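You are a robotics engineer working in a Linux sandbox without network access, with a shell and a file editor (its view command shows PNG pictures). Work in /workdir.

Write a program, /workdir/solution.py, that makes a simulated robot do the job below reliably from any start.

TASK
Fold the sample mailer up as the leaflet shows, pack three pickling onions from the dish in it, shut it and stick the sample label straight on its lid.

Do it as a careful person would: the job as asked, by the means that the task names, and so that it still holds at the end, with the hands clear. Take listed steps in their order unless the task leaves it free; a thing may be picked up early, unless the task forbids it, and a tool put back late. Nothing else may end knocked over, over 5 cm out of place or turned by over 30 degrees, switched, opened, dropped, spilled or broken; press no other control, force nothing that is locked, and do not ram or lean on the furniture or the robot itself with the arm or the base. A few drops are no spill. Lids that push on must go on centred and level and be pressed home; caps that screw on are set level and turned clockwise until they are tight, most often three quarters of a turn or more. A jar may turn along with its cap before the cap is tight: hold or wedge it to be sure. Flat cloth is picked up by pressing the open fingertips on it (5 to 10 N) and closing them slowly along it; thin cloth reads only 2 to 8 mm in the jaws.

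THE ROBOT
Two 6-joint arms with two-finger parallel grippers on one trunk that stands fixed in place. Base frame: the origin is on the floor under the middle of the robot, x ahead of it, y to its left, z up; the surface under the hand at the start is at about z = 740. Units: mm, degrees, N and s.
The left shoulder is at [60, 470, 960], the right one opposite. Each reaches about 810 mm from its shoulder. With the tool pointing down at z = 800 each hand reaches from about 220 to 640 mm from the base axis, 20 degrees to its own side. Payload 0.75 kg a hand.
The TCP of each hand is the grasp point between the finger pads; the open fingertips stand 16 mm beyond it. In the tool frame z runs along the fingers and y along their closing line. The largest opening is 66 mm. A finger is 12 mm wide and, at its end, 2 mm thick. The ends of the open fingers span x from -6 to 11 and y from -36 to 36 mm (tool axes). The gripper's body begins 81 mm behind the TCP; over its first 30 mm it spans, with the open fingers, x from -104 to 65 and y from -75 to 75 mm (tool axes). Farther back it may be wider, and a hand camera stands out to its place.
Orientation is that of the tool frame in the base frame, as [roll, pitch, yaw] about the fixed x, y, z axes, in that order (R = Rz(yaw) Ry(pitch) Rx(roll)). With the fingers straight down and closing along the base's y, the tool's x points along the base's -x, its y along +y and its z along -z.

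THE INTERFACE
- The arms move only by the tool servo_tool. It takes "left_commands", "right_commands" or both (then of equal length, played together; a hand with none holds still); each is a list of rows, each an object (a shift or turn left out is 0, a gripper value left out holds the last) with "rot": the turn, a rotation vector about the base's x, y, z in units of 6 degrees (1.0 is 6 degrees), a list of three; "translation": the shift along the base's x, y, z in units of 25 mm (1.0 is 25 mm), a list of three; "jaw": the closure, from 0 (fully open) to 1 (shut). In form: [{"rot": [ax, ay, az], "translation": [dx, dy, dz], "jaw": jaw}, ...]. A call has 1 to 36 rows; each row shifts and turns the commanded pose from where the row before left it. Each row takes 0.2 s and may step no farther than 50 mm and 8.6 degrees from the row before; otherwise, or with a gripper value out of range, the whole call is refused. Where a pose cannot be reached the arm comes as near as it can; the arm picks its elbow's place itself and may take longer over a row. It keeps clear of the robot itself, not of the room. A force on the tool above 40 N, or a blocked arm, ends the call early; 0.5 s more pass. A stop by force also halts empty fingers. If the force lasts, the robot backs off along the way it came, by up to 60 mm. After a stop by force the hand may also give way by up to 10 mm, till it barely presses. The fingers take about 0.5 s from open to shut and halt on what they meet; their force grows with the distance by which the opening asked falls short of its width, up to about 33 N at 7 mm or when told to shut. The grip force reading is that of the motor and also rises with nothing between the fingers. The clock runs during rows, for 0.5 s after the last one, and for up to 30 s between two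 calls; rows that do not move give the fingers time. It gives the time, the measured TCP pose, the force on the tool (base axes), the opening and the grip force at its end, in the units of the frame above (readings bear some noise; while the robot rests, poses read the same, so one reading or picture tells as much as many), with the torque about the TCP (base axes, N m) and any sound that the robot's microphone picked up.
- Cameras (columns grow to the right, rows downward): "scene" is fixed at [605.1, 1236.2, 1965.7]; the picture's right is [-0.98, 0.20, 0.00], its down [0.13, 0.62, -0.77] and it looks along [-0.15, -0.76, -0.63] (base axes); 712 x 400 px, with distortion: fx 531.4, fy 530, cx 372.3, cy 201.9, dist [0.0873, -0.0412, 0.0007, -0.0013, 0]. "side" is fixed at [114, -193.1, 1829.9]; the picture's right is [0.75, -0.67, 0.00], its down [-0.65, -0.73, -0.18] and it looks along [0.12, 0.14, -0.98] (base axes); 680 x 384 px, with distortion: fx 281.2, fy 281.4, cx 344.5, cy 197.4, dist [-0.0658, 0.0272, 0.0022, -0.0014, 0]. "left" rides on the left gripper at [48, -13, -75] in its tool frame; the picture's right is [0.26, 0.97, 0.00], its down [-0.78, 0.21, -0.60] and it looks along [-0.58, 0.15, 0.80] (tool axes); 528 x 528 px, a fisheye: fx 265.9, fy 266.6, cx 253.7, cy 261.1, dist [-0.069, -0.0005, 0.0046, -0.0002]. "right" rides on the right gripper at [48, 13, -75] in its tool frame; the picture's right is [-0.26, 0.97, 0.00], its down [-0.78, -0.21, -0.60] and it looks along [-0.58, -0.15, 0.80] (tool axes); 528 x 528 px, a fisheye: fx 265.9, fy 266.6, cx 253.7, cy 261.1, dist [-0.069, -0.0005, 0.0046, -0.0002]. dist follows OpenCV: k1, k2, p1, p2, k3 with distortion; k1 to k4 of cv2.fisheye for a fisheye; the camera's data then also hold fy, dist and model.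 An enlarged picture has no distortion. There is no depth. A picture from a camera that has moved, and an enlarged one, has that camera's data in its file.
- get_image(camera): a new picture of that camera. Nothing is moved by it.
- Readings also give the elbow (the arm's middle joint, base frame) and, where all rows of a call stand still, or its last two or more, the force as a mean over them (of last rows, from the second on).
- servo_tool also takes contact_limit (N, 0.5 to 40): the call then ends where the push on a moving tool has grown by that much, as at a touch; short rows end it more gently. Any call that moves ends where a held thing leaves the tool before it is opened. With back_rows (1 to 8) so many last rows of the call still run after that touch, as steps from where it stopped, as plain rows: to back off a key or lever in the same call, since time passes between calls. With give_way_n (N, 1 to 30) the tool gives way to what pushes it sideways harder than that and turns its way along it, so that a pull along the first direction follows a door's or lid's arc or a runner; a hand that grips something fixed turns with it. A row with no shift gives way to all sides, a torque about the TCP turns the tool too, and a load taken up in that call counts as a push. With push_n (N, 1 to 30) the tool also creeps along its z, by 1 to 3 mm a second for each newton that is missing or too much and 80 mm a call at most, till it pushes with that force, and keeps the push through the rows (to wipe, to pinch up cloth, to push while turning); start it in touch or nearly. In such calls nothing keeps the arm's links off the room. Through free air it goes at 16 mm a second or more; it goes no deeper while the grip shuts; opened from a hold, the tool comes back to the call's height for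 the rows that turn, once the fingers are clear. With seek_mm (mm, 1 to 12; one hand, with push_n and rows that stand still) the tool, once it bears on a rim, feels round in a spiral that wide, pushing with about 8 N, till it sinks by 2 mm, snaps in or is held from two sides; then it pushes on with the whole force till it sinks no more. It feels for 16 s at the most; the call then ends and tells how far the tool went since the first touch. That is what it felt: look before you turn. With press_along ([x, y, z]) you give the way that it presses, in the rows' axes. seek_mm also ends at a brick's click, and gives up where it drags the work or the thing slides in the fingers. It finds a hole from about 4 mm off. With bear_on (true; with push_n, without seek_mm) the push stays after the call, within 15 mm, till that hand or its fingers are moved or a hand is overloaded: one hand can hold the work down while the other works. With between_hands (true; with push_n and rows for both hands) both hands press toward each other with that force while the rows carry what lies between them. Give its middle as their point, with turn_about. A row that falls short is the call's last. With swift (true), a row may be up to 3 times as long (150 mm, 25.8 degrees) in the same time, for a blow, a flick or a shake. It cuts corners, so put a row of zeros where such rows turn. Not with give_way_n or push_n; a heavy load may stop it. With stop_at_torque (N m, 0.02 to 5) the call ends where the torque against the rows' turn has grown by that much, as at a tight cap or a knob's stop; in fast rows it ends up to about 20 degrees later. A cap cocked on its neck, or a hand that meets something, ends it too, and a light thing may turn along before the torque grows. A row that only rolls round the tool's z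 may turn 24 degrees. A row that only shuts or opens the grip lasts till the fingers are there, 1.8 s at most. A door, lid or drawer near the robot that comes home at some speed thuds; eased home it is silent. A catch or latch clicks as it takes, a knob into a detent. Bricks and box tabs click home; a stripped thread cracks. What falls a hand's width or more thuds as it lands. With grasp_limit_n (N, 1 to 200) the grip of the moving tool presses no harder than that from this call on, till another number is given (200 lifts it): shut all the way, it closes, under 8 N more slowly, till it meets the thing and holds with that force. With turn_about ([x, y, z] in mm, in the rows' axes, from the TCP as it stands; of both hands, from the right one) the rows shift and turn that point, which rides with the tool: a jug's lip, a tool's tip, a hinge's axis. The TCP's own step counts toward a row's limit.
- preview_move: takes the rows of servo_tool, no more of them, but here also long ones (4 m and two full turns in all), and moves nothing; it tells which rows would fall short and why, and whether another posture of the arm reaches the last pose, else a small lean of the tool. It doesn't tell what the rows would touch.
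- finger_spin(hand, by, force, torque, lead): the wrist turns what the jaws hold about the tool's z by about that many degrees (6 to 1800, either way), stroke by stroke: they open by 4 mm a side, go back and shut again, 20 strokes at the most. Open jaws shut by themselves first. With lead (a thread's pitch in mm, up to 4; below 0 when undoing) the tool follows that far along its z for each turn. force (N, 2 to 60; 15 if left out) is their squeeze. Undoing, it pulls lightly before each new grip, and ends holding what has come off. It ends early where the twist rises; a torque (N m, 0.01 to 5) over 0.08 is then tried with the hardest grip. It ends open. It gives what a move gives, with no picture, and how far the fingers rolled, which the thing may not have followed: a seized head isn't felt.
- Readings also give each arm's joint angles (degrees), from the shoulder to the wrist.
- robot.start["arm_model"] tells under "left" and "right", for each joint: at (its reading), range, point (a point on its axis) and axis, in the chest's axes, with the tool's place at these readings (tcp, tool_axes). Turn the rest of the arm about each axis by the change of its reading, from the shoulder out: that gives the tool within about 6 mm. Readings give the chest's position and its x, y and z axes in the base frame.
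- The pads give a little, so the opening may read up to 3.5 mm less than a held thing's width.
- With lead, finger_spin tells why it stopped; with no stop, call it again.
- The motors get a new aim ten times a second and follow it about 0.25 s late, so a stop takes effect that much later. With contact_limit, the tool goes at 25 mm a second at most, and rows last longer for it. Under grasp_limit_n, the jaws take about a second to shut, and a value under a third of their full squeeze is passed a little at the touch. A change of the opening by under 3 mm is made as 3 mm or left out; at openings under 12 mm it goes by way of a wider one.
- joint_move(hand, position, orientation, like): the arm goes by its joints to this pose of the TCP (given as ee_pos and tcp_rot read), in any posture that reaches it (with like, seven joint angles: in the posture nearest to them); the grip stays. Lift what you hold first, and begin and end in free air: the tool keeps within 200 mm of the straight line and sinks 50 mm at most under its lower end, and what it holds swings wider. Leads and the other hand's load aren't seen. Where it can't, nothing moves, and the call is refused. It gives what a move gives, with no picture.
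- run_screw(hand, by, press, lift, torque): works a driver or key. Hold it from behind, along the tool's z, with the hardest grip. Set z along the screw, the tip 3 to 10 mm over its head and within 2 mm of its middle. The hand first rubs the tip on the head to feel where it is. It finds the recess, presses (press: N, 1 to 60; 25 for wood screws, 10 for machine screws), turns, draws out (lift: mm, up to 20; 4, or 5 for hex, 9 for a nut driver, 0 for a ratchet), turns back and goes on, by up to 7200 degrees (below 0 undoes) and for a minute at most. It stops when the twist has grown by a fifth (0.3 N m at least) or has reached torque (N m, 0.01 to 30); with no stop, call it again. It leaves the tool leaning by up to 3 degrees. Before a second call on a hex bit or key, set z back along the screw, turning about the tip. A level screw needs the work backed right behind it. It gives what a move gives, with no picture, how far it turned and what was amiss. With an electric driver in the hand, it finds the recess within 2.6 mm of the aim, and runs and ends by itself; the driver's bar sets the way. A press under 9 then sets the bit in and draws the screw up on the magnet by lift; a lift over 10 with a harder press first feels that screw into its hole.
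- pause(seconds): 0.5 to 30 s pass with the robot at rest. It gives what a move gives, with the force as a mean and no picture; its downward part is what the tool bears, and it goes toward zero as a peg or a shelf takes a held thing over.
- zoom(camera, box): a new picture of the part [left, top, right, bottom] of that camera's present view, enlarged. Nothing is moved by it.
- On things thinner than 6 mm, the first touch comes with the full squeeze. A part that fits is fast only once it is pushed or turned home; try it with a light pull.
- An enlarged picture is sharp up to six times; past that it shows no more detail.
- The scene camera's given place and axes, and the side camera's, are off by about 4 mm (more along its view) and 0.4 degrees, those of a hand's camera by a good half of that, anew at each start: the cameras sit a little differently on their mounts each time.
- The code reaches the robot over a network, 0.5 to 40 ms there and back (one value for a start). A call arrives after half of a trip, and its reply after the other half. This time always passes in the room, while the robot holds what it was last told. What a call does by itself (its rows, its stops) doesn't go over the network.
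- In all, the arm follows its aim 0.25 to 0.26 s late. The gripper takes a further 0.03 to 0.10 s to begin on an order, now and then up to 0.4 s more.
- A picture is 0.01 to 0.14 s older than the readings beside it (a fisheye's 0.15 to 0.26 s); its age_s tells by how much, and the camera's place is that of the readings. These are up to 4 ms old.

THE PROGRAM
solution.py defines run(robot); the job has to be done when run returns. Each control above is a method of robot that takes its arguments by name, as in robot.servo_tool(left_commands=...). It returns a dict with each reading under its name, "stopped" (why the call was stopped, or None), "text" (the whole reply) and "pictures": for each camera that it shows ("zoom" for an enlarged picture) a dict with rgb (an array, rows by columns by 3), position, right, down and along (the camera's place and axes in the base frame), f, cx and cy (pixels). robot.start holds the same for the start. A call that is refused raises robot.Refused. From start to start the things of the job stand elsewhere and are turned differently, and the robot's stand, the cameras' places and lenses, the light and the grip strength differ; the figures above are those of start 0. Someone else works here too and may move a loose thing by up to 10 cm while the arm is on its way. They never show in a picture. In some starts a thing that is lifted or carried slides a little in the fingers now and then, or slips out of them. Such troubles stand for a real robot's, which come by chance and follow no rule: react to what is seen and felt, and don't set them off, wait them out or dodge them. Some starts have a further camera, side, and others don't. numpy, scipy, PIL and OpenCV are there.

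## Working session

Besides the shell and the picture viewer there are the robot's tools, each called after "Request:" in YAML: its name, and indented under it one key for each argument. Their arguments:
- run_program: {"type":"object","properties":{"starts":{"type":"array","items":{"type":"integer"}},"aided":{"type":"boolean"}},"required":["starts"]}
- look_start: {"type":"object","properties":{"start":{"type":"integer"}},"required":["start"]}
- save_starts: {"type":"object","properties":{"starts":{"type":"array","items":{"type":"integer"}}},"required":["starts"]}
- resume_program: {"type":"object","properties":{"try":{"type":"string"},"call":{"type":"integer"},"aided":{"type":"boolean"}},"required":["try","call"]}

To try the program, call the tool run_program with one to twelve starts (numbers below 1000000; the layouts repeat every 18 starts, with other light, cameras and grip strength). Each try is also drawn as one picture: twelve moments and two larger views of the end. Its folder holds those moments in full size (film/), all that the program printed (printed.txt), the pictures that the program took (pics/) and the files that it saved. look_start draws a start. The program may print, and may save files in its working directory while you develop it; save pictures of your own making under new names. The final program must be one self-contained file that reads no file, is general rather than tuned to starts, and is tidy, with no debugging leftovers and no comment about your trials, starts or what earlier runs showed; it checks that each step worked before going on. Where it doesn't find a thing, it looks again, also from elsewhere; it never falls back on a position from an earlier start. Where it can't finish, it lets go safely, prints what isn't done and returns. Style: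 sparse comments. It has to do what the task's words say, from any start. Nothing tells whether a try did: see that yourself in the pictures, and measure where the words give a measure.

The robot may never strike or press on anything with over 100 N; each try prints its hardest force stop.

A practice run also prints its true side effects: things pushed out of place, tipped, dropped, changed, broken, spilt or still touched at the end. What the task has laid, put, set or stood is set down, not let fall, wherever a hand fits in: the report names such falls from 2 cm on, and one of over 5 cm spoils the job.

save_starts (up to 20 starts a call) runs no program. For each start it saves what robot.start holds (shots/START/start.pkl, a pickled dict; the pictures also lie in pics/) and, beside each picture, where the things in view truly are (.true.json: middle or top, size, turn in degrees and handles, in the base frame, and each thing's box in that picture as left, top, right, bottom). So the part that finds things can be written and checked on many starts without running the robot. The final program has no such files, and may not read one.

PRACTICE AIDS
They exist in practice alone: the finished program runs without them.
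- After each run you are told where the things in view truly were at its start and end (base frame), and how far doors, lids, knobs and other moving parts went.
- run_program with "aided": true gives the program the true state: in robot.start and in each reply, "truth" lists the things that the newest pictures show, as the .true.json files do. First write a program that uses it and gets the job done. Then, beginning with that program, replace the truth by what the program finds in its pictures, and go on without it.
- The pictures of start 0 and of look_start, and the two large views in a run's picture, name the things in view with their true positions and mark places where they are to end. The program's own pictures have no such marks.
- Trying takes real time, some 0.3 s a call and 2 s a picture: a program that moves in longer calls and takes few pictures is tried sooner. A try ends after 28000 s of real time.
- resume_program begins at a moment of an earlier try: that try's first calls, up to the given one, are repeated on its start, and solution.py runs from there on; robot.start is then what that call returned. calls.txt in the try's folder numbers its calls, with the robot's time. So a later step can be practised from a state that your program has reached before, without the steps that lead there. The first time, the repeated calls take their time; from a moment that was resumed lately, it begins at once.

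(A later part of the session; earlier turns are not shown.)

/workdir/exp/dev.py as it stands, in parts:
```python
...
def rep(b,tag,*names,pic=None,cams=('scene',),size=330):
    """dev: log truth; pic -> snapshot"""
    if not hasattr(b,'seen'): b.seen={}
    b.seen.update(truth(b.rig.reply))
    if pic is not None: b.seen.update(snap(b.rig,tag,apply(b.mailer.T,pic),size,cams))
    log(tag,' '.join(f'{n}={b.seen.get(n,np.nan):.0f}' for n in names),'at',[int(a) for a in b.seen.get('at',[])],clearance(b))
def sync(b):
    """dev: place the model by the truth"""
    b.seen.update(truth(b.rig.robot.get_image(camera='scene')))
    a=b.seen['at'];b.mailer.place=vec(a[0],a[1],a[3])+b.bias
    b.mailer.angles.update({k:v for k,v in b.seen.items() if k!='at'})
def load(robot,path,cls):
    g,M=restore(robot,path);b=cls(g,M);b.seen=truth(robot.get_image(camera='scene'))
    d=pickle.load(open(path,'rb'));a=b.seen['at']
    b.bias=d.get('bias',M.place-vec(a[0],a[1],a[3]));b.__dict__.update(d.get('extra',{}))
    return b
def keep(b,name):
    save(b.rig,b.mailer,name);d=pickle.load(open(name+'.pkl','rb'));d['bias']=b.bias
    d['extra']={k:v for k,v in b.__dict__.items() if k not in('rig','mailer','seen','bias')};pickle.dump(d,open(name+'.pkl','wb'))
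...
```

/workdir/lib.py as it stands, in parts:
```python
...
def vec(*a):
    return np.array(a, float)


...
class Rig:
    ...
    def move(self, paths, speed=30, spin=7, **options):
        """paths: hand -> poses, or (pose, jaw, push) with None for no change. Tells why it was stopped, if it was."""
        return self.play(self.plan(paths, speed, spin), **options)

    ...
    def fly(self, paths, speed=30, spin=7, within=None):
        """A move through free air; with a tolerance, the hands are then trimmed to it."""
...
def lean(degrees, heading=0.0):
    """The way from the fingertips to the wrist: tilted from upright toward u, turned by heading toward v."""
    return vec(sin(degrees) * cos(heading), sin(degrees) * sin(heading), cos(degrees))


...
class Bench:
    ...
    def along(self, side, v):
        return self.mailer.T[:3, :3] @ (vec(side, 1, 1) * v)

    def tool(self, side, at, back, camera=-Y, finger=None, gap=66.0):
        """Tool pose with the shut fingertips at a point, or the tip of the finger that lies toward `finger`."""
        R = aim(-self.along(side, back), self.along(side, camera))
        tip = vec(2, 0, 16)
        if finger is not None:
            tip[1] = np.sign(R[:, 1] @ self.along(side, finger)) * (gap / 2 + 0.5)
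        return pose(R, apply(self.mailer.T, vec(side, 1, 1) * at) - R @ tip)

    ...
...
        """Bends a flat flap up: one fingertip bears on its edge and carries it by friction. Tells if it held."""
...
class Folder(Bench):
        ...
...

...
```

```bash
cd /workdir && cat src/f_rig.py src/g_job.py src/h_fold.py
```

```text
class Rig:
    """Both arms and the cameras; poses given to it are true ones in the base frame."""

    def __init__(self, robot):
        self.robot = robot
        self.left, self.right = Hand("left", robot.start), Hand("right", robot.start)
        self.hands = (self.left, self.right)
        self.sources = {name: FixedCamera() for name in robot.start["pictures"]}
        self.sources.update(left=self.left, right=self.right)
        self.reply = robot.start

    def take(self, reply):
        self.reply = reply
        for hand in self.hands:
            hand.update(reply)
        return reply

    def wait(self, seconds=0.5):
        self.take(self.robot.pause(seconds=seconds))

    def shot(self, camera, box=None):
        if box is None:
            picture = self.robot.get_image(camera=camera)["pictures"][camera]
        else:
            picture = self.robot.zoom(camera=camera, box=[int(b) for b in box])["pictures"]["zoom"]
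        source = self.sources[camera]
        return Shot(picture, source, (0.8, 0.2) if source in self.hands else (0.3, 0.02))

    def plan(self, paths, speed, spin):
        """Joint angles, jaw values and pushes, row by row, for paths played in step."""
        rows = {hand: [] for hand in paths}
        q = {h: h.goal + h.errors[:6] for h in paths}
        here = {h: (h.aimed, h.jaw, h.push) for h in paths}
        for k in range(max(len(path) for path in paths.values())):
            goal = {}
            for hand, path in paths.items():
                step = path[min(k, len(path) - 1)]
                step = step if isinstance(step, tuple) else (step,)
                goal[hand] = [old if new is None else new for new, old in zip(step + (None, None), here[hand])]
            count = 1
            for hand in paths:
                d = difference(goal[hand][0], here[hand][0])
                count = max(count, np.linalg.norm(d[:3]) / speed, np.linalg.norm(d[3:]) / spin,
                            np.linalg.norm(goal[hand][2] - here[hand][2]) / 4)
            count = int(np.ceil(count - 1e-3))
            for hand in paths:
                (A, _, a), (B, jaw, b) = here[hand], goal[hand]
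                for t in np.arange(1, count + 1) / count:
                    target = shifted(between(A, B, t), -hand.local)
                    q[hand], miss = hand.solve(target, q[hand], hand.errors[:6])
                    if miss > 1.5:
                        raise OutOfReach(f"the {hand.name} hand can't reach {np.round(target[:3, 3])} ({np.round(q[hand])})")
                    rows[hand].append((q[hand] - hand.errors[:6], jaw, a + (b - a) * t))
            here = goal
        return rows

    def play(self, rows, **options):
        for first in range(0, len(next(iter(rows.values()))), 36):
            commands = {}
            for hand, path in rows.items():
                commands[hand.name + "_commands"] = steps = []
                for q, hand.jaw, hand.push in path[first:first + 36]:
                    bend = hand.deflection(q, hand.push)
                    hand.lean = np.clip(hand.lean + (q + bend - hand.goal - hand.bend) / 0.15, -1, 1)
                    hand.goal, hand.bend = q, bend
                    d = difference(hand.chain(q + bend + hand.lag_terms(q) @ hand.lag)[0], hand.command)
                    d /= max(1, np.linalg.norm(d[:3]) / 49, np.linalg.norm(d[3:]) / 8.5)
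                    hand.command = shifted(hand.command, d)
                    steps.append({"translation": (d[:3] / 25).tolist(), "rot": (d[3:] / 6).tolist(),
                                  "jaw": float(hand.jaw)})
            reply = self.take(self.robot.servo_tool(**commands, **options))
            if reply["stopped"]:
                log("STOP", reply["stopped"])
                for hand in rows:
                    hand.command, hand.goal, hand.push = hand.read.copy(), hand.q.copy(), np.zeros(3)
                    hand.lag_spread[:6, :6] += np.diag([5, 5, 8, 1, 1, 1]) ** 2
                return reply["stopped"]
        return None

    def move(self, paths, speed=30, spin=7, **options):
        """paths: hand -> poses, or (pose, jaw, push) with None for no change. Tells why it was stopped, if it was."""
        return self.play(self.plan(paths, speed, spin), **options)

    def swing(self, goals):
        """Takes each hand to its (joint angles, jaw) by the joints, so that the wrist rolls the way it can."""
        count = 1
        for hand, (q, _) in goals.items():
            poses = [hand.chain(p)[0] for p in np.linspace(hand.goal, q, 9)]
            d = np.array([difference(A, B) for A, B in zip(poses, poses[1:])]) * 8
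            count = max(count, *np.linalg.norm(d[:, :3], axis=1) / 32, *np.linalg.norm(d[:, 3:], axis=1) / 7.5)
        rows = {h: [(p, jaw, np.zeros(3)) for p in np.linspace(h.goal, q, int(count) + 2)[1:]]
                for h, (q, jaw) in goals.items()}
        if stopped := self.play(rows):
            raise Failed(f"a hand met something on its way: {stopped}")

    def fly(self, paths, speed=30, spin=7, within=None):
        """A move through free air; with a tolerance, the hands are then trimmed to it."""
        rows = self.plan(paths, speed, spin)
        stopped = self.play({hand: path + path[-1:] for hand, path in rows.items()})
        for attempt in range(5):
            if stopped:
                raise Failed(f"a hand met something on its way: {stopped}")
            for hand in rows:
                hand.learn_lag(0.2 if attempt == 0 else 1.0)
            rows = {h: [(h.goal, h.jaw, h.push)] * 2 for h in rows
                    if within and attempt < 4 and np.linalg.norm(difference(h.aimed, h.T)[:3]) > within}
            if not rows:
                return
            for hand in rows:
                off = hand.goal - hand.q
                hand.lean = np.where(np.abs(off) > 0.12, np.sign(off), hand.lean)
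            stopped = self.play(rows)


def lean(degrees, heading=0.0):
    """The way from the fingertips to the wrist: tilted from upright toward u, turned by heading toward v."""
    return vec(sin(degrees) * cos(heading), sin(degrees) * sin(heading), cos(degrees))


def facing(degrees, heading, roll):
    """The camera's side of a leaning hand: toward the robot at no heading and roll, upward at a roll of 90."""
    level = vec(sin(heading), -cos(heading), 0)
    return level * cos(roll) + np.cross(level, lean(degrees, heading)) * sin(roll)


class Bench:
    """Moves given in the mailer's frame. side is 1 for the right hand and -1 for the left, which mirrors u."""

    def __init__(self, rig, mailer):
        self.rig, self.mailer = rig, mailer

    def hand(self, side):
        return self.rig.right if side > 0 else self.rig.left

    def along(self, side, v):
        return self.mailer.T[:3, :3] @ (vec(side, 1, 1) * v)

    def tool(self, side, at, back, camera=-Y, finger=None, gap=66.0):
        """Tool pose with the shut fingertips at a point, or the tip of the finger that lies toward `finger`."""
        R = aim(-self.along(side, back), self.along(side, camera))
        tip = vec(2, 0, 16)
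        if finger is not None:
            tip[1] = np.sign(R[:, 1] @ self.along(side, finger)) * (gap / 2 + 0.5)
        return pose(R, apply(self.mailer.T, vec(side, 1, 1) * at) - R @ tip)

    def above(self, T, height):
        return shifted(T, (0, 0, max(0.0, TABLE + height - T[2, 3])))

    def rise(self, hands, height):
        paths = {h: [(self.above(h.aimed, height), None, np.zeros(3))] for h in hands if h.aimed[2, 3] < TABLE + height - 2}
        if paths:
            self.rig.fly(paths)

    def rest(self, hand):
        """Joint angles at which a hand waits on its own side of the mailer."""
        return hand.posture(self.tool(-hand.side, vec(250, -25, 130), Z))

    def park(self, *sides, height=100):
        hands = [self.hand(side) for side in sides]
        self.rise(hands, height)
        self.rig.swing({h: (np.r_[self.rest(h)[:3], h.goal[3:]], h.jaw) for h in hands})
        self.rig.swing({h: (self.rest(h), h.jaw) for h in hands})

    def travel(self, goals, height=60, within=1.5):
        """Each hand rises, crosses over at that height and comes down to its (pose, jaw)."""
        self.rise(goals, height)
        ends = {h: (h.posture(self.above(T, height)), jaw) for h, (T, jaw) in goals.items()}
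        turning = {h: end for h, end in ends.items() if np.abs(end[0] - h.goal)[3:].max() > 70}
        if turning:
            self.rig.swing({h: (np.r_[self.rest(h)[:3], h.goal[3:]], h.jaw) for h in turning})
            self.rig.swing({h: (np.r_[h.goal[:3], q[3:]], jaw) for h, (q, jaw) in turning.items()})
        self.rig.swing(ends)
        self.rig.fly({h: [T] for h, (T, _) in goals.items()}, within=within)

    def go(self, side, T, jaw, height=60):
        self.travel({self.hand(side): (T, jaw)}, height)

    def expect(self, **angles):
        self.mailer.angles.update(angles)

    def touch(self, goals, force):
        """Lowers each hand from over its pose till it presses on what lies there."""
        rig = self.rig
        rig.move({h: [shifted(T, (0, 0, 6))] * 2 for h, T in goals.items()}, speed=6)
        free = {h: h.T[2, 3] - h.aimed[2, 3] for h in goals}
        heights = {h: [6 + free[h]] for h in goals}
        moving = list(goals)
        for height in np.arange(1.5, -14, -2):
            rig.move({h: [shifted(goals[h], (0, 0, height - free[h]))] for h in moving}, speed=3)
            for h in moving:
                heights[h].append(h.T[2, 3] - goals[h][2, 3])
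            moving = [h for h in moving if heights[h][-1] < height + 2.6 or heights[h][-2] > heights[h][-1] + 0.7]
            if not moving:
                break
        else:
            raise Failed("a hand felt no surface under it")
        for h, T in goals.items():
            log("   touch", h.name, np.array(heights[h]), "xy", (h.T - T)[:2, 3], h.force)
            h.local[2] -= heights[h][-1]
        rig.move({h: [(shifted(T, (0, 0, -free[h])), None, -force * Z)] for h, T in goals.items()})

    def hold(self, side, at, back, camera=-Y, height=60, force=18):
        """Presses the card on the table with one hand's shut fingertips."""
        hand, T = self.hand(side), self.tool(side, vec(*at, CARD + 1), back, camera)
        self.go(side, shifted(T, (0, 0, 22)), 1, height)
        self.touch({hand: T}, force)

    def lift_off(self, *sides):
        hands = [self.hand(side) for side in sides]
        self.rig.move({h: [(shifted(h.aimed, (0, 0, 15)), None, np.zeros(3))] for h in hands}, speed=8)

    def drag(self, place, points):
        """Slides the card to a place under both hands' fingertips."""
        def tools():
            R = self.mailer.T[:3, :3].T
            return {self.hand(s): self.tool(s, vec(*points, CARD + 1), R @ lean(25, -90 * s) * (s, 1, 1),
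                                            R @ -X * (s, 1, 1)) for s in (1, -1)}

        self.travel({h: (shifted(T, (0, 0, 22)), 1) for h, T in tools().items()})
        self.touch(tools(), 9)
        first, paths = self.mailer.place, {h: [] for h in self.rig.hands}
        last = tools()
        for t in np.linspace(0.2, 1, 5):
            self.mailer.place = first + (place - first) * t * 1.2
            for h, T in tools().items():
                paths[h].append((T, None, -9 * Z + 3 * unit(T[:3, 3] - last[h][:3, 3] + 1e-6)))
            last = tools()
        self.rig.move(paths, speed=16, spin=5)
        self.lift_off(1, -1)

    def scoop(self, side, hinge, out, length, angle, force, camera=-Y, height=60):
        """Bends a flat flap up: one fingertip bears on its edge and carries it by friction. Tells if it held."""
        rig, hand, out = self.rig, self.hand(side), vec(*out, 0)
        back = out * sin(8) + Z * cos(8)

        def at(r, a, rise=0.0):
            return self.tool(side, vec(*hinge, 0.3 + rise) + r * (out * cos(a) + Z * sin(a)), back, camera, out)

        def push(a):
            return self.along(side, -0.85 * force * (out * cos(a) + Z * sin(a)))

        self.go(side, at(length + 5, 0, 22), 0, height)
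        self.touch({hand: at(length + 5, 0)}, 4)
        rig.move({hand: [(at(length, 0), None, push(0) - 4 * Z)]}, speed=3)
        where(self,hand,'edge',at(length,0))
        rig.move({hand: [(hand.aimed, 1)] * 5}, grasp_limit_n=force)
        where(self,hand,'seat',at(length,0))
        rig.move({hand: [(at(length, a), None, push(a)) for a in np.linspace(0, angle, 6)[1:]]}, speed=3)
        rig.wait(4)
        held = hand.width > 15
        where(self,hand,'top',at(length,angle))
        rig.move({hand: [(at(length + 6, angle), 0, np.zeros(3)), at(length + 14, angle)]}, speed=4, grasp_limit_n=200)
        return held


def suffix(side):
    return "R" if side > 0 else "L"


class Folder(Bench):
    """The folds of the leaflet. Creases spring back by nearly half, so each is bent well past square."""

    def steady(self, side):
        """Holds the mailer by its base, between the raised walls."""
        self.hold(side, (45, -5), lean(25, -15), Y, height=90)

    def rock(self, side, degrees):
        """Tips the mailer back by its lid, which lifts all of its front off the table."""
        def at(a):
            a = self.mailer.angles["back"] + a
            return self.tool(side, vec(55, 56.5 + 130 * cos(a) - 6, 1.5 + 130 * sin(a)), lean(40, -50), facing(40, -50, -90))

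        self.go(side, at(9), 1, 120)
        self.rig.move({self.hand(side): [at(0), at(-degrees / 2), at(-degrees)]}, speed=6)
        return [at(-degrees / 2), at(0), at(12)]

    def front_wall(self):
        rig, hand = self.rig, self.hand(1)

        def tool(u, v, w, tilt):
            return self.tool(1, vec(u, v, w), lean(tilt, -70), vec(3, 1, 0), -Y)

        def at(a, r, u, down=0.0):
            out, inward = vec(0, -cos(a), sin(a)), vec(0, sin(a), cos(a))
            return tool(*vec(u, -56.5, 1.5) + r * out - 2 * inward, np.interp(a, (30, 90), (28, 20))), 0, self.along(1, 3.3 * a / r * (inward - down * out))

        release = self.rock(-1, 23)
        rep(self, 'rocked', 'front', 'back')
        self.go(1, tool(45, -130, 36, 28), 0, 100)
        rig.move({hand: [tool(38, -115, 14, 28), tool(35, -93, 5, 28)]}, speed=6)
        rep(self, 'under', 'front', 'back', pic=(0, 0, 40))
        rig.move({self.hand(-1): release}, speed=8)
        self.hold(-1, (40, 2), lean(39, -7), facing(39, -7, 141), height=90, force=22)
        rep(self, 'pressed', 'front', 'back', pic=(0, 0, 40))
        self.expect(front=88)
        rig.move({hand: [at(a, r, 35) for a, r in ((15, 34), (35, 36), (55, 44), (72, 50), (92, 52))]}, speed=5)
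        rep(self, 'up', 'front', 'back')
        rig.wait(1)
        rig.move({hand: [(at(a, 54, 35)[0], 0, np.zeros(3)) for a in (70, 45, 20)]}, speed=8)
        self.expect(front=45)
        self.lift_off(-1)
        rep(self, 'rest', 'front', 'back');sync(self)
        self.hold(-1, (165, 10), lean(20), height=100)
        rig.fly({hand: [at(20, 54, -25)[0]]})
        self.expect(front=138)
        rig.move({hand: [at(a, r, -25, 0.5) for a, r in ((45, 56), (75, 56), (95, 53), (115, 50), (130, 47), (141, 45))]},
                 speed=4)
        rep(self, 'over', 'front', 'back', pic=(0, 0, 40))
        rig.wait(2)
        rig.move({hand: [(at(a, 50, -25)[0], 0, np.zeros(3)) for a in (110, 85, 60)]}, speed=8)
        self.expect(front=72)
        rig.fly({hand: [self.above(hand.aimed, 110)]})
        rep(self, 'rest', 'front', 'back')

    def ear(self, side, end):
        """end is 1 at the back wall and -1 at the front wall."""
        rig, hand = self.rig, self.hand(side)
        name = ("back" if end > 0 else "front") + "ear" + suffix(side)

        back = lean(50, -10)

        def at(a, r, w, force=0.0):
            out, inward = vec(cos(a), -end * sin(a), 0), vec(-sin(a), -end * cos(a), 0)
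            tip = vec(95, end * 58.5, w) + r * out - (3 + 6 * abs(cos(a))) * inward
            return self.tool(side, tip, back, facing(50, -10, 0)), 1, self.along(side, force * inward)

        self.go(side, at(-22, 65, 58)[0], 1, height=58)
        rig.fly({hand: [at(-25, 45, 32)[0]]})
        self.expect(**{name: 130})
        rig.move({hand: [at(a, r, w, 0.025 * a) for a, r, w in
                         ((0, 42, 30), (30, 42, 28), (55, 40, 25), (80, 38, 22), (105, 38, 20), (133, 38, 20))]}, speed=6)
        rep(self, name, name, 'front', 'back', pic=(0, 0, 40))
        rig.wait(1)
        self.expect(**{name: 68})
        rig.move({hand: [at(a, r, w) for a, r, w in ((100, 42, 22), (70, 48, 25), (45, 60, 35), (35, 72, 58))]}, speed=10)
        rep(self, 'rest', name, 'front', 'back')
```

```bash
cd /workdir && cat exp/dev.py exp/e8.py exp/e12.py last.sh mk.sh dry.py
```

```text
import pickle, os
LOG = None
def log(*a):
    global LOG
    if LOG is None:
        LOG = open('log.txt', 'w')
    print(*[np.round(x,1) if isinstance(x,(float,np.floating)) else x for x in a], file=LOG, flush=True)
np.set_printoptions(precision=1, suppress=True, linewidth=200)
TRUE_NAMES = {'front wall':'front','back wall':'back','lid':'lid','tuck flap':'tuck'}
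for _s,_S in (('left','L'),('right','R')):
    for _a,_b in (('outer wall','outer'),('wall top','top'),('inner wall','inner'),('front ear','frontear'),('back ear','backear'),('lid wing','wing')):
        TRUE_NAMES[_s+' '+_a]=_b+_S
def truth(reply):
    out={}
    for t in reply.get('truth',[]):
        if t['name']=='sample mailer': out['at']=(*t['centre'],t['yaw'],t['tilt'])
        elif 'now' in t: out[TRUE_NAMES[t['name'][14:]]]=t['now']
    return out
def snap(g,tag,P=None,size=260,cams=('scene',),say=False):
    from PIL import Image
    out={}
    for cam in cams:
        if cam in ('left','right'):
            r=g.robot.get_image(camera=cam);im=r['pictures'][cam]['rgb']
        else:
            v=View(g.views[cam]);c=v.project(P);s=size*v.f[0]/np.linalg.norm(P-v.T[:3,3])
            h,w=v.rgb.shape[:2]
            box=[max(0,c[0]-s*.7),max(0,c[1]-s*.5),min(w,c[0]+s*.7),min(h,c[1]+s*.5)]
            r=g.robot.zoom(camera=cam,box=[int(b) for b in box]);im=r['pictures']['zoom']['rgb']
        im=np.ascontiguousarray(im);cv2.putText(im,tag,(5,18),0,.6,(255,255,0),1,cv2.LINE_AA)
        snap.n=getattr(snap,'n',0)+1
        os.makedirs('snap',exist_ok=True);Image.fromarray(im).save(f'snap/{snap.n:03d}_{tag}_{cam}.png')
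        out.update(truth(r))
    if say: log('  ',tag,out)
    return out
def calib(robot):
    g=Rig(robot);g.views=robot.start['pictures']
    t=truth(robot.start)['at'];M=Mailer(t[0],t[1],t[3])
    g.fly({h:[pose(aim(-Z,-X),(300,330*h.side,980))] for h in g.hands})
    shots=[g.shot(c) for c in g.sources if c not in('left','right')]
    for P,z,x in (((330,130,900),(0,0,-1),(-1,0,0)),((330,130,860),(0,-.2,-1),(0,1,0)),((330,130,840),(0,-.6,-1),(1,.8,0)),((330,130,860),(0,-.2,-1),(0,1,0)),((300,130,860),(-.3,-.5,-1),(-1,0,0)),((300,130,860),(.4,0,-1),(-1,-1,0))):
        g.fly({h:[pose(aim(vec(1,h.side,1)*z,vec(1,h.side,1)*x),vec(1,h.side,1)*P)] for h in g.hands});log([difference(h.T,h.aimed)[:3] for h in g.hands])
        shots+=[g.shot(h.name) for h in g.hands]
    first={s:s.spread for s in g.sources.values()}
    for k in range(2):
        for s in first: s.spread=first[s]
        for s in shots: s.place()
        M=fit(M,shots,reaches=(40,30,20,10,5,3) if k==0 else (6,3,3),learn=True)
        log(M.place,M.support,M.cost,g.left.errors,g.right.errors)
    log(np.sqrt(np.diag(g.left.spread)))
    log([h.lag*10 for h in g.hands])
    return g,M
def save(g,M,name):
    r=g.robot;g.robot=None
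    def flat(o): return {k:v for k,v in o.__dict__.items()}
    pickle.dump(dict(views=g.views,M=flat(M),src={k:flat(v) for k,v in g.sources.items()}),open(name+'.pkl','wb'))
    g.robot=r;log('saved',name,'t',g.reply['time'])
def restore(robot,path):
    d=pickle.load(open(path,'rb'))
    g=Rig.__new__(Rig);g.robot=robot;g.views=d['views'];g.sources={}
    for k,v in d['src'].items():
        c=Hand if k in('left','right') else FixedCamera
        o=c.__new__(c);o.__dict__.update(v);g.sources[k]=o
    g.left,g.right=g.sources['left'],g.sources['right'];g.hands=(g.left,g.right)
    M=Mailer(0,0,0);M.__dict__.update(d['M'])
    g.wait()
    return g,M
TIP=vec(2,0,17)
def tipat(M,p,z,x,tip=TIP):
    R=aim(vec(*z),vec(*x));return M.T@pose(R,vec(*p)-R@tip)
def tip(M,h,tip=TIP): return apply(inv(M.T)@h.T,tip)
def mf(M,h): return M.T[:3,:3].T@h.force
def follow(g,M,T0):
    """dev: shift M by the true change of place since T0 (truth 'at')"""
    a=truth(g.reply).get('at')
    if a is None: return T0
    M.place=M.place+vec(a[0]-T0[0],a[1]-T0[1],a[3]-T0[3]);return a
BODY={'rail':((-25,-77,-112),(25,77,-82)),'cam':((40,-32,-100),(65,32,-75)),'lump':((-104,-27,-150),(-30,27,-105)),'wrist':((-35,-35,-235),(35,35,-112))}
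def _pts(lo,hi):
    g=np.stack(np.meshgrid(*[np.linspace(a,b,max(2,int((b-a)/12)+1)) for a,b in zip(lo,hi)],indexing='ij'),-1).reshape(-1,3)
    return g[np.any((g==lo)|(g==hi),1)]
BPTS=np.vstack([_pts(*b) for b in BODY.values()])
def bdist(T,P):
    q=apply(inv(T),P);best=(1e9,'',0)
    for n,(lo,hi) in BODY.items():
        d=np.maximum(lo-q,q-hi);d=np.linalg.norm(np.maximum(d,0),axis=1)+np.minimum(d.max(1),0)
        if d.min()<best[0]: best=(d.min(),n,d.argmin())
    return best
def clearance(b,limit=12):
    g=b.rig;out=[];M=b.mailer.copy();M.angles.update({k:v for k,v in getattr(b,'seen',{}).items() if k!='at'})
    F=M.frames()[EDGE_PANEL];E=np.einsum('kij,kj->ki',F[:,:3,:3],EDGE_AT)+F[:,:3,3]
    for h in g.hands:
        P=apply(h.T,BPTS);n=h.name[0]
        d=np.maximum(P[:,0]-175,np.maximum(P[:,2]-850,805-P[:,2])).min()
        if d<limit: out.append(f'{n}:platform {d:.0f}')
        if P[:,2].min()-TABLE<limit: out.append(f'{n}:table {P[:,2].min()-TABLE:.0f}')
        d,part,k=bdist(h.T,E)
        if d<limit: out.append(f'{n}:{part}-{list(PANELS)[EDGE_PANEL[k]]} {d:.0f}')
    d=bdist(g.left.T,apply(g.right.T,BPTS))
    if d[0]<40: out.append(f'hands {d[0]:.0f}')
    return ' '.join(out)
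def rep(b,tag,*names,pic=None,cams=('scene',),size=330):
    """dev: log truth; pic -> snapshot"""
    if not hasattr(b,'seen'): b.seen={}
    b.seen.update(truth(b.rig.reply))
    if pic is not None: b.seen.update(snap(b.rig,tag,apply(b.mailer.T,pic),size,cams))
    log(tag,' '.join(f'{n}={b.seen.get(n,np.nan):.0f}' for n in names),'at',[int(a) for a in b.seen.get('at',[])],clearance(b))
def sync(b):
    """dev: place the model by the truth"""
    b.seen.update(truth(b.rig.robot.get_image(camera='scene')))
    a=b.seen['at'];b.mailer.place=vec(a[0],a[1],a[3])+b.bias
    b.mailer.angles.update({k:v for k,v in b.seen.items() if k!='at'})
def load(robot,path,cls):
    g,M=restore(robot,path);b=cls(g,M);b.seen=truth(robot.get_image(camera='scene'))
    d=pickle.load(open(path,'rb'));a=b.seen['at']
    b.bias=d.get('bias',M.place-vec(a[0],a[1],a[3]));b.__dict__.update(d.get('extra',{}))
    return b
def keep(b,name):
    save(b.rig,b.mailer,name);d=pickle.load(open(name+'.pkl','rb'));d['bias']=b.bias
    d['extra']={k:v for k,v in b.__dict__.items() if k not in('rig','mailer','seen','bias')};pickle.dump(d,open(name+'.pkl','wb'))
def where(b,h,tag,T=None,pic=None):
    T=h.aimed if T is None else T
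    t=truth(b.rig.reply);at=t.pop('at',[])
    log('   ',tag,'err',b.mailer.T[:3,:3].T@(h.T-T)[:3,3],'w',h.width,'g',b.rig.reply.get(h.name+'_grasp_force'),[int(a) for a in at],' '.join(f'{k}={v:.1f}' for k,v in t.items() if abs(v)>1.5))
    if getattr(b,'pics',0): snap(b.rig,tag,h.T[:3,3],90,b.pics)

def run(robot):
    b=load(robot,'/workdir/runs/018_start7/s0.pkl',Bench);g=b.rig;L,R=g.hands
    b.drag(vec(295,-30,-90),(112,88));sync(b);rep(b,'drag')
    b.travel({R:(b.tool(1,vec(150,60,70),lean(10)),0)})
    b.hold(-1,(30,180),lean(35),force=14)
    b.scoop(1,(87.3,187),(1,0),55.2,30,4.5);rep(b,'scoop','wingR','lid')
    b.lift_off(-1);sync(b)
    b.hold(-1,(51,-12),lean(46,-15),facing(46,-15,12));rep(b,'hold')
    keep(b,'s2')
    def T(a,r,u,roll,tilt=58,yaw=0):
        return b.tool(1,vec(u,56.5+r*cos(a)+2*sin(a),1.5+r*sin(a)-2*cos(a)),lean(tilt,yaw),vec(0,-cos(roll),-sin(roll)),vec(0,sin(roll),-cos(roll)))
    b.travel({R:(T(3,130,160,0),0)});rep(b,'before','wingR')
    g.move({R:[T(1.5,130,150,0),T(1.5,130,130,0),T(4,130,110,0)]},speed=6);rep(b,'under','wingR','lid','back')
    for k in ((12,128,95,10),(25,125,82,25),(45,120,75,45,58,5),(70,115,70,70,58,10),(98,110,70,90,58,12)):
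        g.move({R:[T(*k)]},speed=6,spin=4);rep(b,f'a{k[0]}','wingR','backearR','lid','back',pic=(50,100,60) if k[0] in (25,98) else None)
    g.wait(3)
    g.move({R:[T(70,115,70,70,58,10),T(45,125,70,50,58,5)]},speed=8);rep(b,'back','lid','back')
    b.lift_off(-1);rep(b,'off','lid','back');sync(b)
    b.hold(-1,(165,20),lean(30));rep(b,'hold','back')
    keep(b,'s3')
    for k in ((70,110,70,70,58,10),(95,96,70,90,58,12),(120,84,70,100,58,12),(140,76,70,100,58,12)):
        g.move({R:[T(*k)]},speed=6,spin=4);rep(b,f'a{k[0]}','wingR','backearR','lid','back',pic=(50,0,60) if k[0] in (140,) else None)
    g.wait(10)
    g.move({R:[T(120,84,70,100,58,12),T(95,92,70,90,58,12),T(75,100,70,80,58,10)]},speed=8);g.move({R:[T(70,110,170,80,58,10)]},speed=12);rep(b,'rest','wingR','backearR','lid','back',pic=(50,50,60))
    b.lift_off(-1);sync(b);keep(b,'s4')

def run(robot):
    b=load(robot,'/workdir/runs/036_start7/s5.pkl',Folder);g=b.rig;L,R=g.hands;b.expect(back=71)
    b.front_wall();b.park(-1);sync(b);keep(b,'s6')
    if b.seen.get('front',70)<50: return
    b.steady(1)
    b.ear(-1,-1);b.ear(-1,1);rep(b,'end',pic=(0,0,40));keep(b,'s7')
#!/bin/bash
cd /workdir; d=${D:-$(ls -dt runs/*/ | head -1)}; echo $d; cat $d/log.txt | grep -v "${V:-^zzz}" | cut -c1-${W:-220} | tail -${N:-60}; tail -2 $d/printed.txt
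if [ -d $d/snap ]; then python3 mont.py v/a.png ${1:-3} ${2:-0.9} $d/snap/*.png; else python3 -c "from PIL import Image;Image.new('RGB',(8,8)).save('v/a.png')"; fi
grep -h '^saved' $d/log.txt | while read a n b t; do echo "$n -> call $(grep " $t s " $d/calls.txt | tail -1)"; done
#!/bin/bash
cd /workdir; cat src/*.py "$@" > solution.py; cat src/*.py > lib.py; python3 -c "import ast;ast.parse(open('solution.py').read())"
"""kinematic dry run of solution.py: catches reach errors and logs clearances"""
import sys,os,traceback,pickle,numpy as np
sys.path.insert(0,'/workdir');import clr
os.makedirs('/tmp/dry',exist_ok=True);os.chdir('/tmp/dry')
import solution as S
S.LOG=sys.stdout;LIM=float(os.environ.get('LIM',6));B=[];LAST={}
def play(self,rows,**o):
    b=B[0];M=b.mailer;C=clr.cloud([M.angles]);C=(S.apply(M.T,C[0]),C[1]);worst={};notes=[]
    def note(k,d): worst[k]=min(worst.get(k,999),d)
    for h,p in rows.items():
        Q=np.array([h.goal]+[r[0] for r in p]);d=np.abs(np.diff(Q,axis=0)).max()
        if d>22 or np.abs(Q[:,4]).min()<14: notes.append(f'{h.name} step {d:.0f} q6 {np.abs(Q[:,4]).min():.0f}')
        if np.abs(Q[:,5]).max()>165: notes.append(f'{h.name} q7 {np.abs(Q[:,5]).max():.0f}')
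    n=len(next(iter(rows.values())))
    for k in sorted(set(list(range(0,n,2))+[n-1])):
        for h,p in rows.items(): h.goal,h.jaw,h.push=p[k];h.q=h.goal.copy();h.read=h.chain(h.q)[0];h.width=66*(1-h.jaw)
        for h in self.hands:
            T=h.T;c=h.name[0]+':';A=S.apply(T,clr.body(h.width)[3]);Bd=S.apply(T,clr.body(h.width)[4])
            d,part,i=clr.dist(T,h.width,C[0],0,4)
            if part: note(c+part+'-'+C[1][i],d-1.5)
            d,part,i=clr.dist(T,h.width,C[0],4)
            if part: note(c+'fing-'+C[1][i],d-1.5)
            note(c+'platform',np.maximum(A[:,0]-175,np.maximum(A[:,2]-850,805-A[:,2])).min());note(c+'table',Bd[:,2].min()-743)
            U=S.apply(S.inv(M.T),A);note(c+'feeder',np.maximum(290-U[:,0],U[:,2]-78).min());note(c+'onions',np.hypot(np.maximum(U[:,0]+302,0),U[:,2]-24).min()-23)
        note('hands',clr.dist(self.left.T,self.left.width,A[::2])[0]-15)
    bad=[f'{k} {d:.0f}' for k,d in worst.items() if d<min(LIM,LAST.get(k,99)-2)]+notes;LAST.clear();LAST.update(worst)
    if bad:
        st=[f for f in traceback.extract_stack() if f.filename.endswith('solution.py')]
        print('  !','>'.join(f.name for f in st[1:] if f.name not in('fly','move')),st[min(1,len(st)-1)].lineno,', '.join(bad))
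S.Rig.play=play;S.Rig.wait=lambda *a:None;S.Hand.learn_lag=lambda *a:None
S.Bench.touch=lambda self,goals,force:self.rig.move({h:[T] for h,T in goals.items()})
S.snap=lambda *a,**k:{};S.truth=lambda r:{};S.sync=lambda b:None;S.keep=lambda *a:None;S.where=S.rep=lambda *a,**k:None
def load(robot,path,cls):
    g,M=S.restore(robot,path);g.reply={};b=cls(g,M);b.seen={};b.bias=0
    b.__dict__.update(pickle.load(open(path,'rb')).get('extra',{}));B.append(b);b.mailer.angles.update(eval(os.environ.get('ANG','{}')));return b
S.load=load;S.DRY=True
try: S.run(None)
except Exception as e:
    tb=traceback.extract_tb(sys.exc_info()[2]);print('FAIL',repr(e));[print('  ',f.lineno,f.line[:110]) for f in tb[1:4]+tb[-1:]]
```

```bash
cd /workdir && cat sim2.py clr.py; ls runs | tail -5; ls runs/044_start7; cat runs/044_start7/log.txt | tail -20
```

```text
import numpy as np,cv2
from scipy.optimize import minimize
R=np.radians;Ls=[64.9,6.9,64.2];S=[np.linspace(0,l,int(l/1.2)) for l in Ls]
def chain(t):
    p=np.array([98.3,1.5]);a=0;P=[]
    for s,l,x in zip(S,Ls,t):
        a+=R(x);d=np.array([np.cos(a),np.sin(a)]);P.append(p+s[:,None]*d);p=p+l*d
    return np.vstack(P)
def fingers(u,w,tilt,gap):
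    """(u,w): tip of the inner finger B; A lies outward"""
    b=np.array([np.sin(R(tilt)),np.cos(R(tilt))]);o=np.array([b[1],-b[0]]);B=np.array([u,w]);A=B+gap*o
    return [np.array([B,B+97*b-8*o,B+97*b-41*o,B-2*o]),np.array([A,A+2*o,A+97*b+41*o,A+97*b+8*o])]
def sd(P,Q):
    E=np.roll(Q,-1,0)-Q;n=np.stack([E[:,1],-E[:,0]],1);n/=np.linalg.norm(n,axis=1)[:,None]
    q=P[:,None]-Q;d=(q*n).sum(2).max(1);t=np.clip((q*E).sum(2)/(E*E).sum(1),0,1)
    return np.where(d<0,d,np.linalg.norm(q-t[...,None]*E,axis=2).min(1))
def run(path,t0=(0,0,0),stop=92,mu=.6,out='v/a.png'):
    t=np.array(t0,float);p=t.copy();K=np.array([4.3,4,4]);ims=[];prev=None
    for k,(a,b) in enumerate(zip(path,path[1:])):
        a,b=np.array(a,float),np.array(b,float)
        for s in np.linspace(0,1,int(np.abs(b-a).max()/1.0)+2)[1:]:
            F=fingers(*(a+(b-a)*s));P0=chain(t);C=[]
            for j,Q in enumerate(F):
                if prev is None: break
                d=sd(P0,prev[j]);i=d.argmin();N=8*max(0,1.5-d[i])
                if N>0:
                    g=np.array([sd(P0[i:i+1]+e,prev[j])[0]-d[i] for e in np.eye(2)*.01]);g/=np.linalg.norm(g)+1e-12
                    C.append((i,N,np.array([-g[1],g[0]]),Q[0]-prev[j][0]))
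            def E(x):
                P=chain(x);pp=np.maximum(p,.55*(x-10));e=np.maximum(x-(p/.55+10),0)
                v=(K*((x-p)**2/2-.55*e*e/2)).sum()*R(1)+.002*((x-t)**2).sum()
                v+=sum(4*max(0,1.5-sd(P,Q).min())**2 for Q in F)+4*max(0,1.5-P[:,1].min())**2+.5*max(0,x[0]-stop)**2
                for i,N,tt,m in C: v+=mu*N*np.sqrt(((P[i]-P0[i]-m)@tt)**2+.01)
                return v
            t=minimize(E,t,method='BFGS',options=dict(maxiter=25,gtol=.003)).x;p=np.maximum(p,.55*(t-10));prev=F
        P=chain(t);print(b.astype(int),t.round().astype(int),'N',[round(8*max(0,1.5-sd(P,Q).min()),1) for Q in F])
        im=np.full((260,300,3),255,np.uint8);f=lambda P:np.rint(np.stack([P[:,0]*1.2-20,255-P[:,1]*1.2],1)).astype(np.int32)
        for Q in F: cv2.fillPoly(im,[f(Q)],(90,90,90))
        cv2.polylines(im,[f(np.vstack([[0,1.5],P]))],0,(40,110,180),2);ims.append(im[::,::])
    ims+=[ims[0]*0]*(-len(ims)%6);cv2.imwrite(out,cv2.resize(np.vstack([np.hstack(ims[i:i+6]) for i in range(0,len(ims),6)]),None,fx=.6,fy=.6,interpolation=cv2.INTER_AREA))
from lib import *
np.set_printoptions(precision=1,suppress=True,linewidth=200)
BODY={'rail':((-25,-77,-112),(25,77,-82)),'cam':((40,-25,-100),(65,25,-75)),'lump':((-104,-27,-150),(-30,27,-105)),'wrist':((-35,-35,-235),(35,35,-112))}
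def boxes(gap):
    B=dict(BODY)
    for k,z in enumerate(range(6,-80,-11)):
        d=16-z+5;hx=min(29,7+d*.27)
        for s in (1,-1):
            a,b=gap/2+d*.06,gap/2+2+d*.38
            B[f'f{k}{"+-"[s<0]}']=((2-hx,min(s*a,s*b),z-11),(2+hx,max(s*a,s*b),z))
    return list(B),np.array([b[0] for b in B.values()],float),np.array([b[1] for b in B.values()],float)
def _pts(lo,hi,step=14):
    g=np.stack(np.meshgrid(*[np.linspace(a,b,max(2,int((b-a)/step)+1)) for a,b in zip(lo,hi)],indexing='ij'),-1).reshape(-1,3)
    return g[np.any((g==lo)|(g==hi),1)]
_c={}
def body(gap):
    gap=round(gap)
    if gap not in _c:
        n,lo,hi=boxes(gap);_c[gap]=(n,lo,hi,np.vstack([_pts(a,b) for a,b in zip(lo,hi)]),np.vstack([_pts(a,b) for a,b in zip(lo[:4],hi[:4])]))
    return _c[gap]
G=np.mgrid[-240:240:12,-125:295:12,0:1].reshape(3,-1).T.astype(float)
PP={n:np.vstack([G[in_outline(n,G)],EDGE_AT[EDGE_PANEL==k][::2]]) for k,n in enumerate(PANELS)}
def cloud(states,skip=()):
    P=[];N=[]
    for a in states:
        a={k+s if k+s in PANELS else k:v for k,v in a.items() for s in 'LR'}
        for n,F in panel_frames(a).items():
            if n in skip: continue
            p=apply(F,PP[n]);p=p[p[:,2]>4]
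            P.append(p);N+= [n]*len(p)
    return np.vstack(P),N
def dist(T,gap,P,first=0,last=99):
    n,lo,hi,_,_=body(gap)
    if not len(P): return 999,'',0
    q=apply(inv(T),P)[:,None];d=np.maximum(lo[first:last]-q,q-hi[first:last]);d=np.linalg.norm(np.maximum(d,0),axis=2)+np.minimum(d.max(2),0)
    i,j=np.unravel_index(d.argmin(),d.shape);return d[i,j],n[first+j],i
def clear(T,gap,C,x0,other=None,fingers=True,room=265):
    """T in the mailer frame (yaw -90). list of (clearance, what)"""
    A=apply(T,body(gap)[3]);Bd=apply(T,body(gap)[4]);out=[]
    d,p,i=dist(T,gap,C[0],0,99 if fingers else 4)
    if len(C[0]): out.append((d-1.5,p+'-'+C[1][i]))
    out.append((np.maximum(A[:,1]+x0-175,np.maximum(A[:,2]-110,65-A[:,2])).min(),'platform'))
    out.append((Bd[:,2].min()-3,'table'))
    out.append((np.maximum(room-A[:,0],A[:,2]-78).min(),'feeder'))
    out.append((np.maximum(A[:,0]+275,A[:,2]-48).min(),'onions'))
    if other: out.append((dist(other[0],other[1],A)[0]-10,'hands'))
    return sorted(out)
class _R: left=right=None
B0=Bench(_R(),Mailer(0,0,0))
def tool(*a,**k): return shifted(B0.tool(*a,**k),(0,0,-TABLE))
def cam(tilt,heading,roll):
    """camera side: roll 0 = toward the robot when heading is 0, 90 = up/inward"""
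    b=lean(tilt,heading);h=vec(sin(heading),-cos(heading),0);return h*cos(roll)+np.cross(h,b)*sin(roll)
def show(c,n=3): return ' '.join(f'{w}:{d:.0f}' for d,w in c[:n])
def search(f,x,lo,hi,n=500,seed=0):
    r=np.random.default_rng(seed);x=np.array(x,float);lo=np.array(lo,float);hi=np.array(hi,float);best=f(x)
    for k in range(n):
        y=np.clip(x+r.normal(size=len(x))*(hi-lo)*(0.3 if k<n/3 else 0.05)*(r.random(len(x))<.6),lo,hi);v=f(y)
        if v>best: best,x=v,y
    return x,best
040_start7
041_start7
042_start7
043_start7
044_start7
calls.txt
film
film.png
log.txt
pics
printed.txt
s6.pkl
s7.pkl
snap
solution.py
rocked front=nan back=66 at [412, -31, 758, -90, 17] 
under front=0 back=66 at [412, -31, 759, -90, 17] 
   touch left [12.6  5.9  5.5] xy [ 6.9 -5.8] [-4.2  4.2 12.4]
pressed front=17 back=66 at [422, -33, 741, -84, 0] 
up front=79 back=66 at [422, -33, 741, -84, 0] l:lump-frontearL 10
rest front=40 back=66 at [420, -30, 741, -84, 0] 
   touch left [ 5.5  1.  -0.7 -1.6 -4.8 -6.  -6.1 -6.1] xy [-1.1 -0.7] [-5.7  5.2  9.3]
over front=141 back=66 at [425, -33, 741, -83, 0] hands 31
rest front=80 back=66 at [425, -33, 742, -83, 0] 
saved s6 t 259.9
   touch right [6.  1.3 1.1 1.1] xy [ 0.6 -2. ] [-7.5 -7.1  9.9]
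frontearL frontearL=146 front=74 back=66 at [423, -28, 741, -83, 0] 
rest frontearL=79 front=74 back=66 at [423, -28, 741, -83, 0] 
backearL backearL=126 front=74 back=73 at [423, -28, 741, -83, 0] 
rest backearL=68 front=74 back=73 at [423, -28, 741, -83, 0] 
end  at [423, -28, 741, -83, 0] 
saved s7 t 311.7
```

View /workdir/start0/pics/000_scene.png

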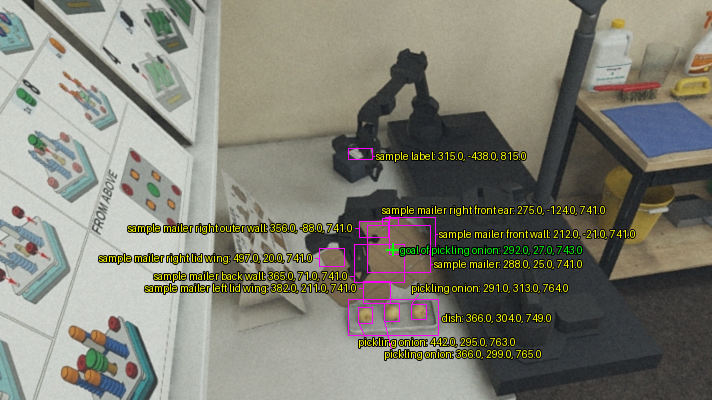

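```bash
cd /workdir && cat > exp/e13.py <<'E'

def run(robot):
    b=load(robot,'/workdir/runs/044_start7/s7.pkl',Folder);g=b.rig;L,R=g.hands
    sync(b);side=-1;hand=L;S='L'
    N=('outerL','topL','innerL','front','back','frontearL','backearL')
    held=b.scoop(side,(166.6,0),(1,0),67.7,40,4.5,height=75);rep(b,'scoop %s'%held,*N,pic=(-150,0,30))
    keep(b,'s8')
    def at(u,w,tilt,gap,fu=0,fw=0,v=-5):
        return b.tool(side,vec(u,v,w),lean(tilt,0),-Y,-X,gap),1-gap/66,b.along(side,vec(fu,0,fw))
    g.fly({hand:[at(255,45,25,0),at(245,25,25,0)]})
    for k,p in enumerate(((228,8,30,0),(200,15,38,0),(175,28,45,0,-1),(150,45,45,0,-1),(125,60,45,0,-1),(102,68,45,0,-2),(98,90,45,30,-2),(80,100,40,66,-2),(62,92,35,66,-2),(50,70,25,60),(58,38,10,44))):
        g.move({hand:[at(*p)]},speed=6,spin=4);rep(b,f'p{k}',*N,pic=(-110,0,50),size=260)
    keep(b,'s9')
E
./mk.sh exp/dev.py exp/e13.py; ANG="dict(back=72,front=74,frontearL=72,backearL=68)" LIM=6 python3 dry.py
```

```text
  !  666 l:onions -2
  !  666 l:fing-frontearL 2
  !  666 l:lump-wingL 2, l:fing-frontearL -1
```

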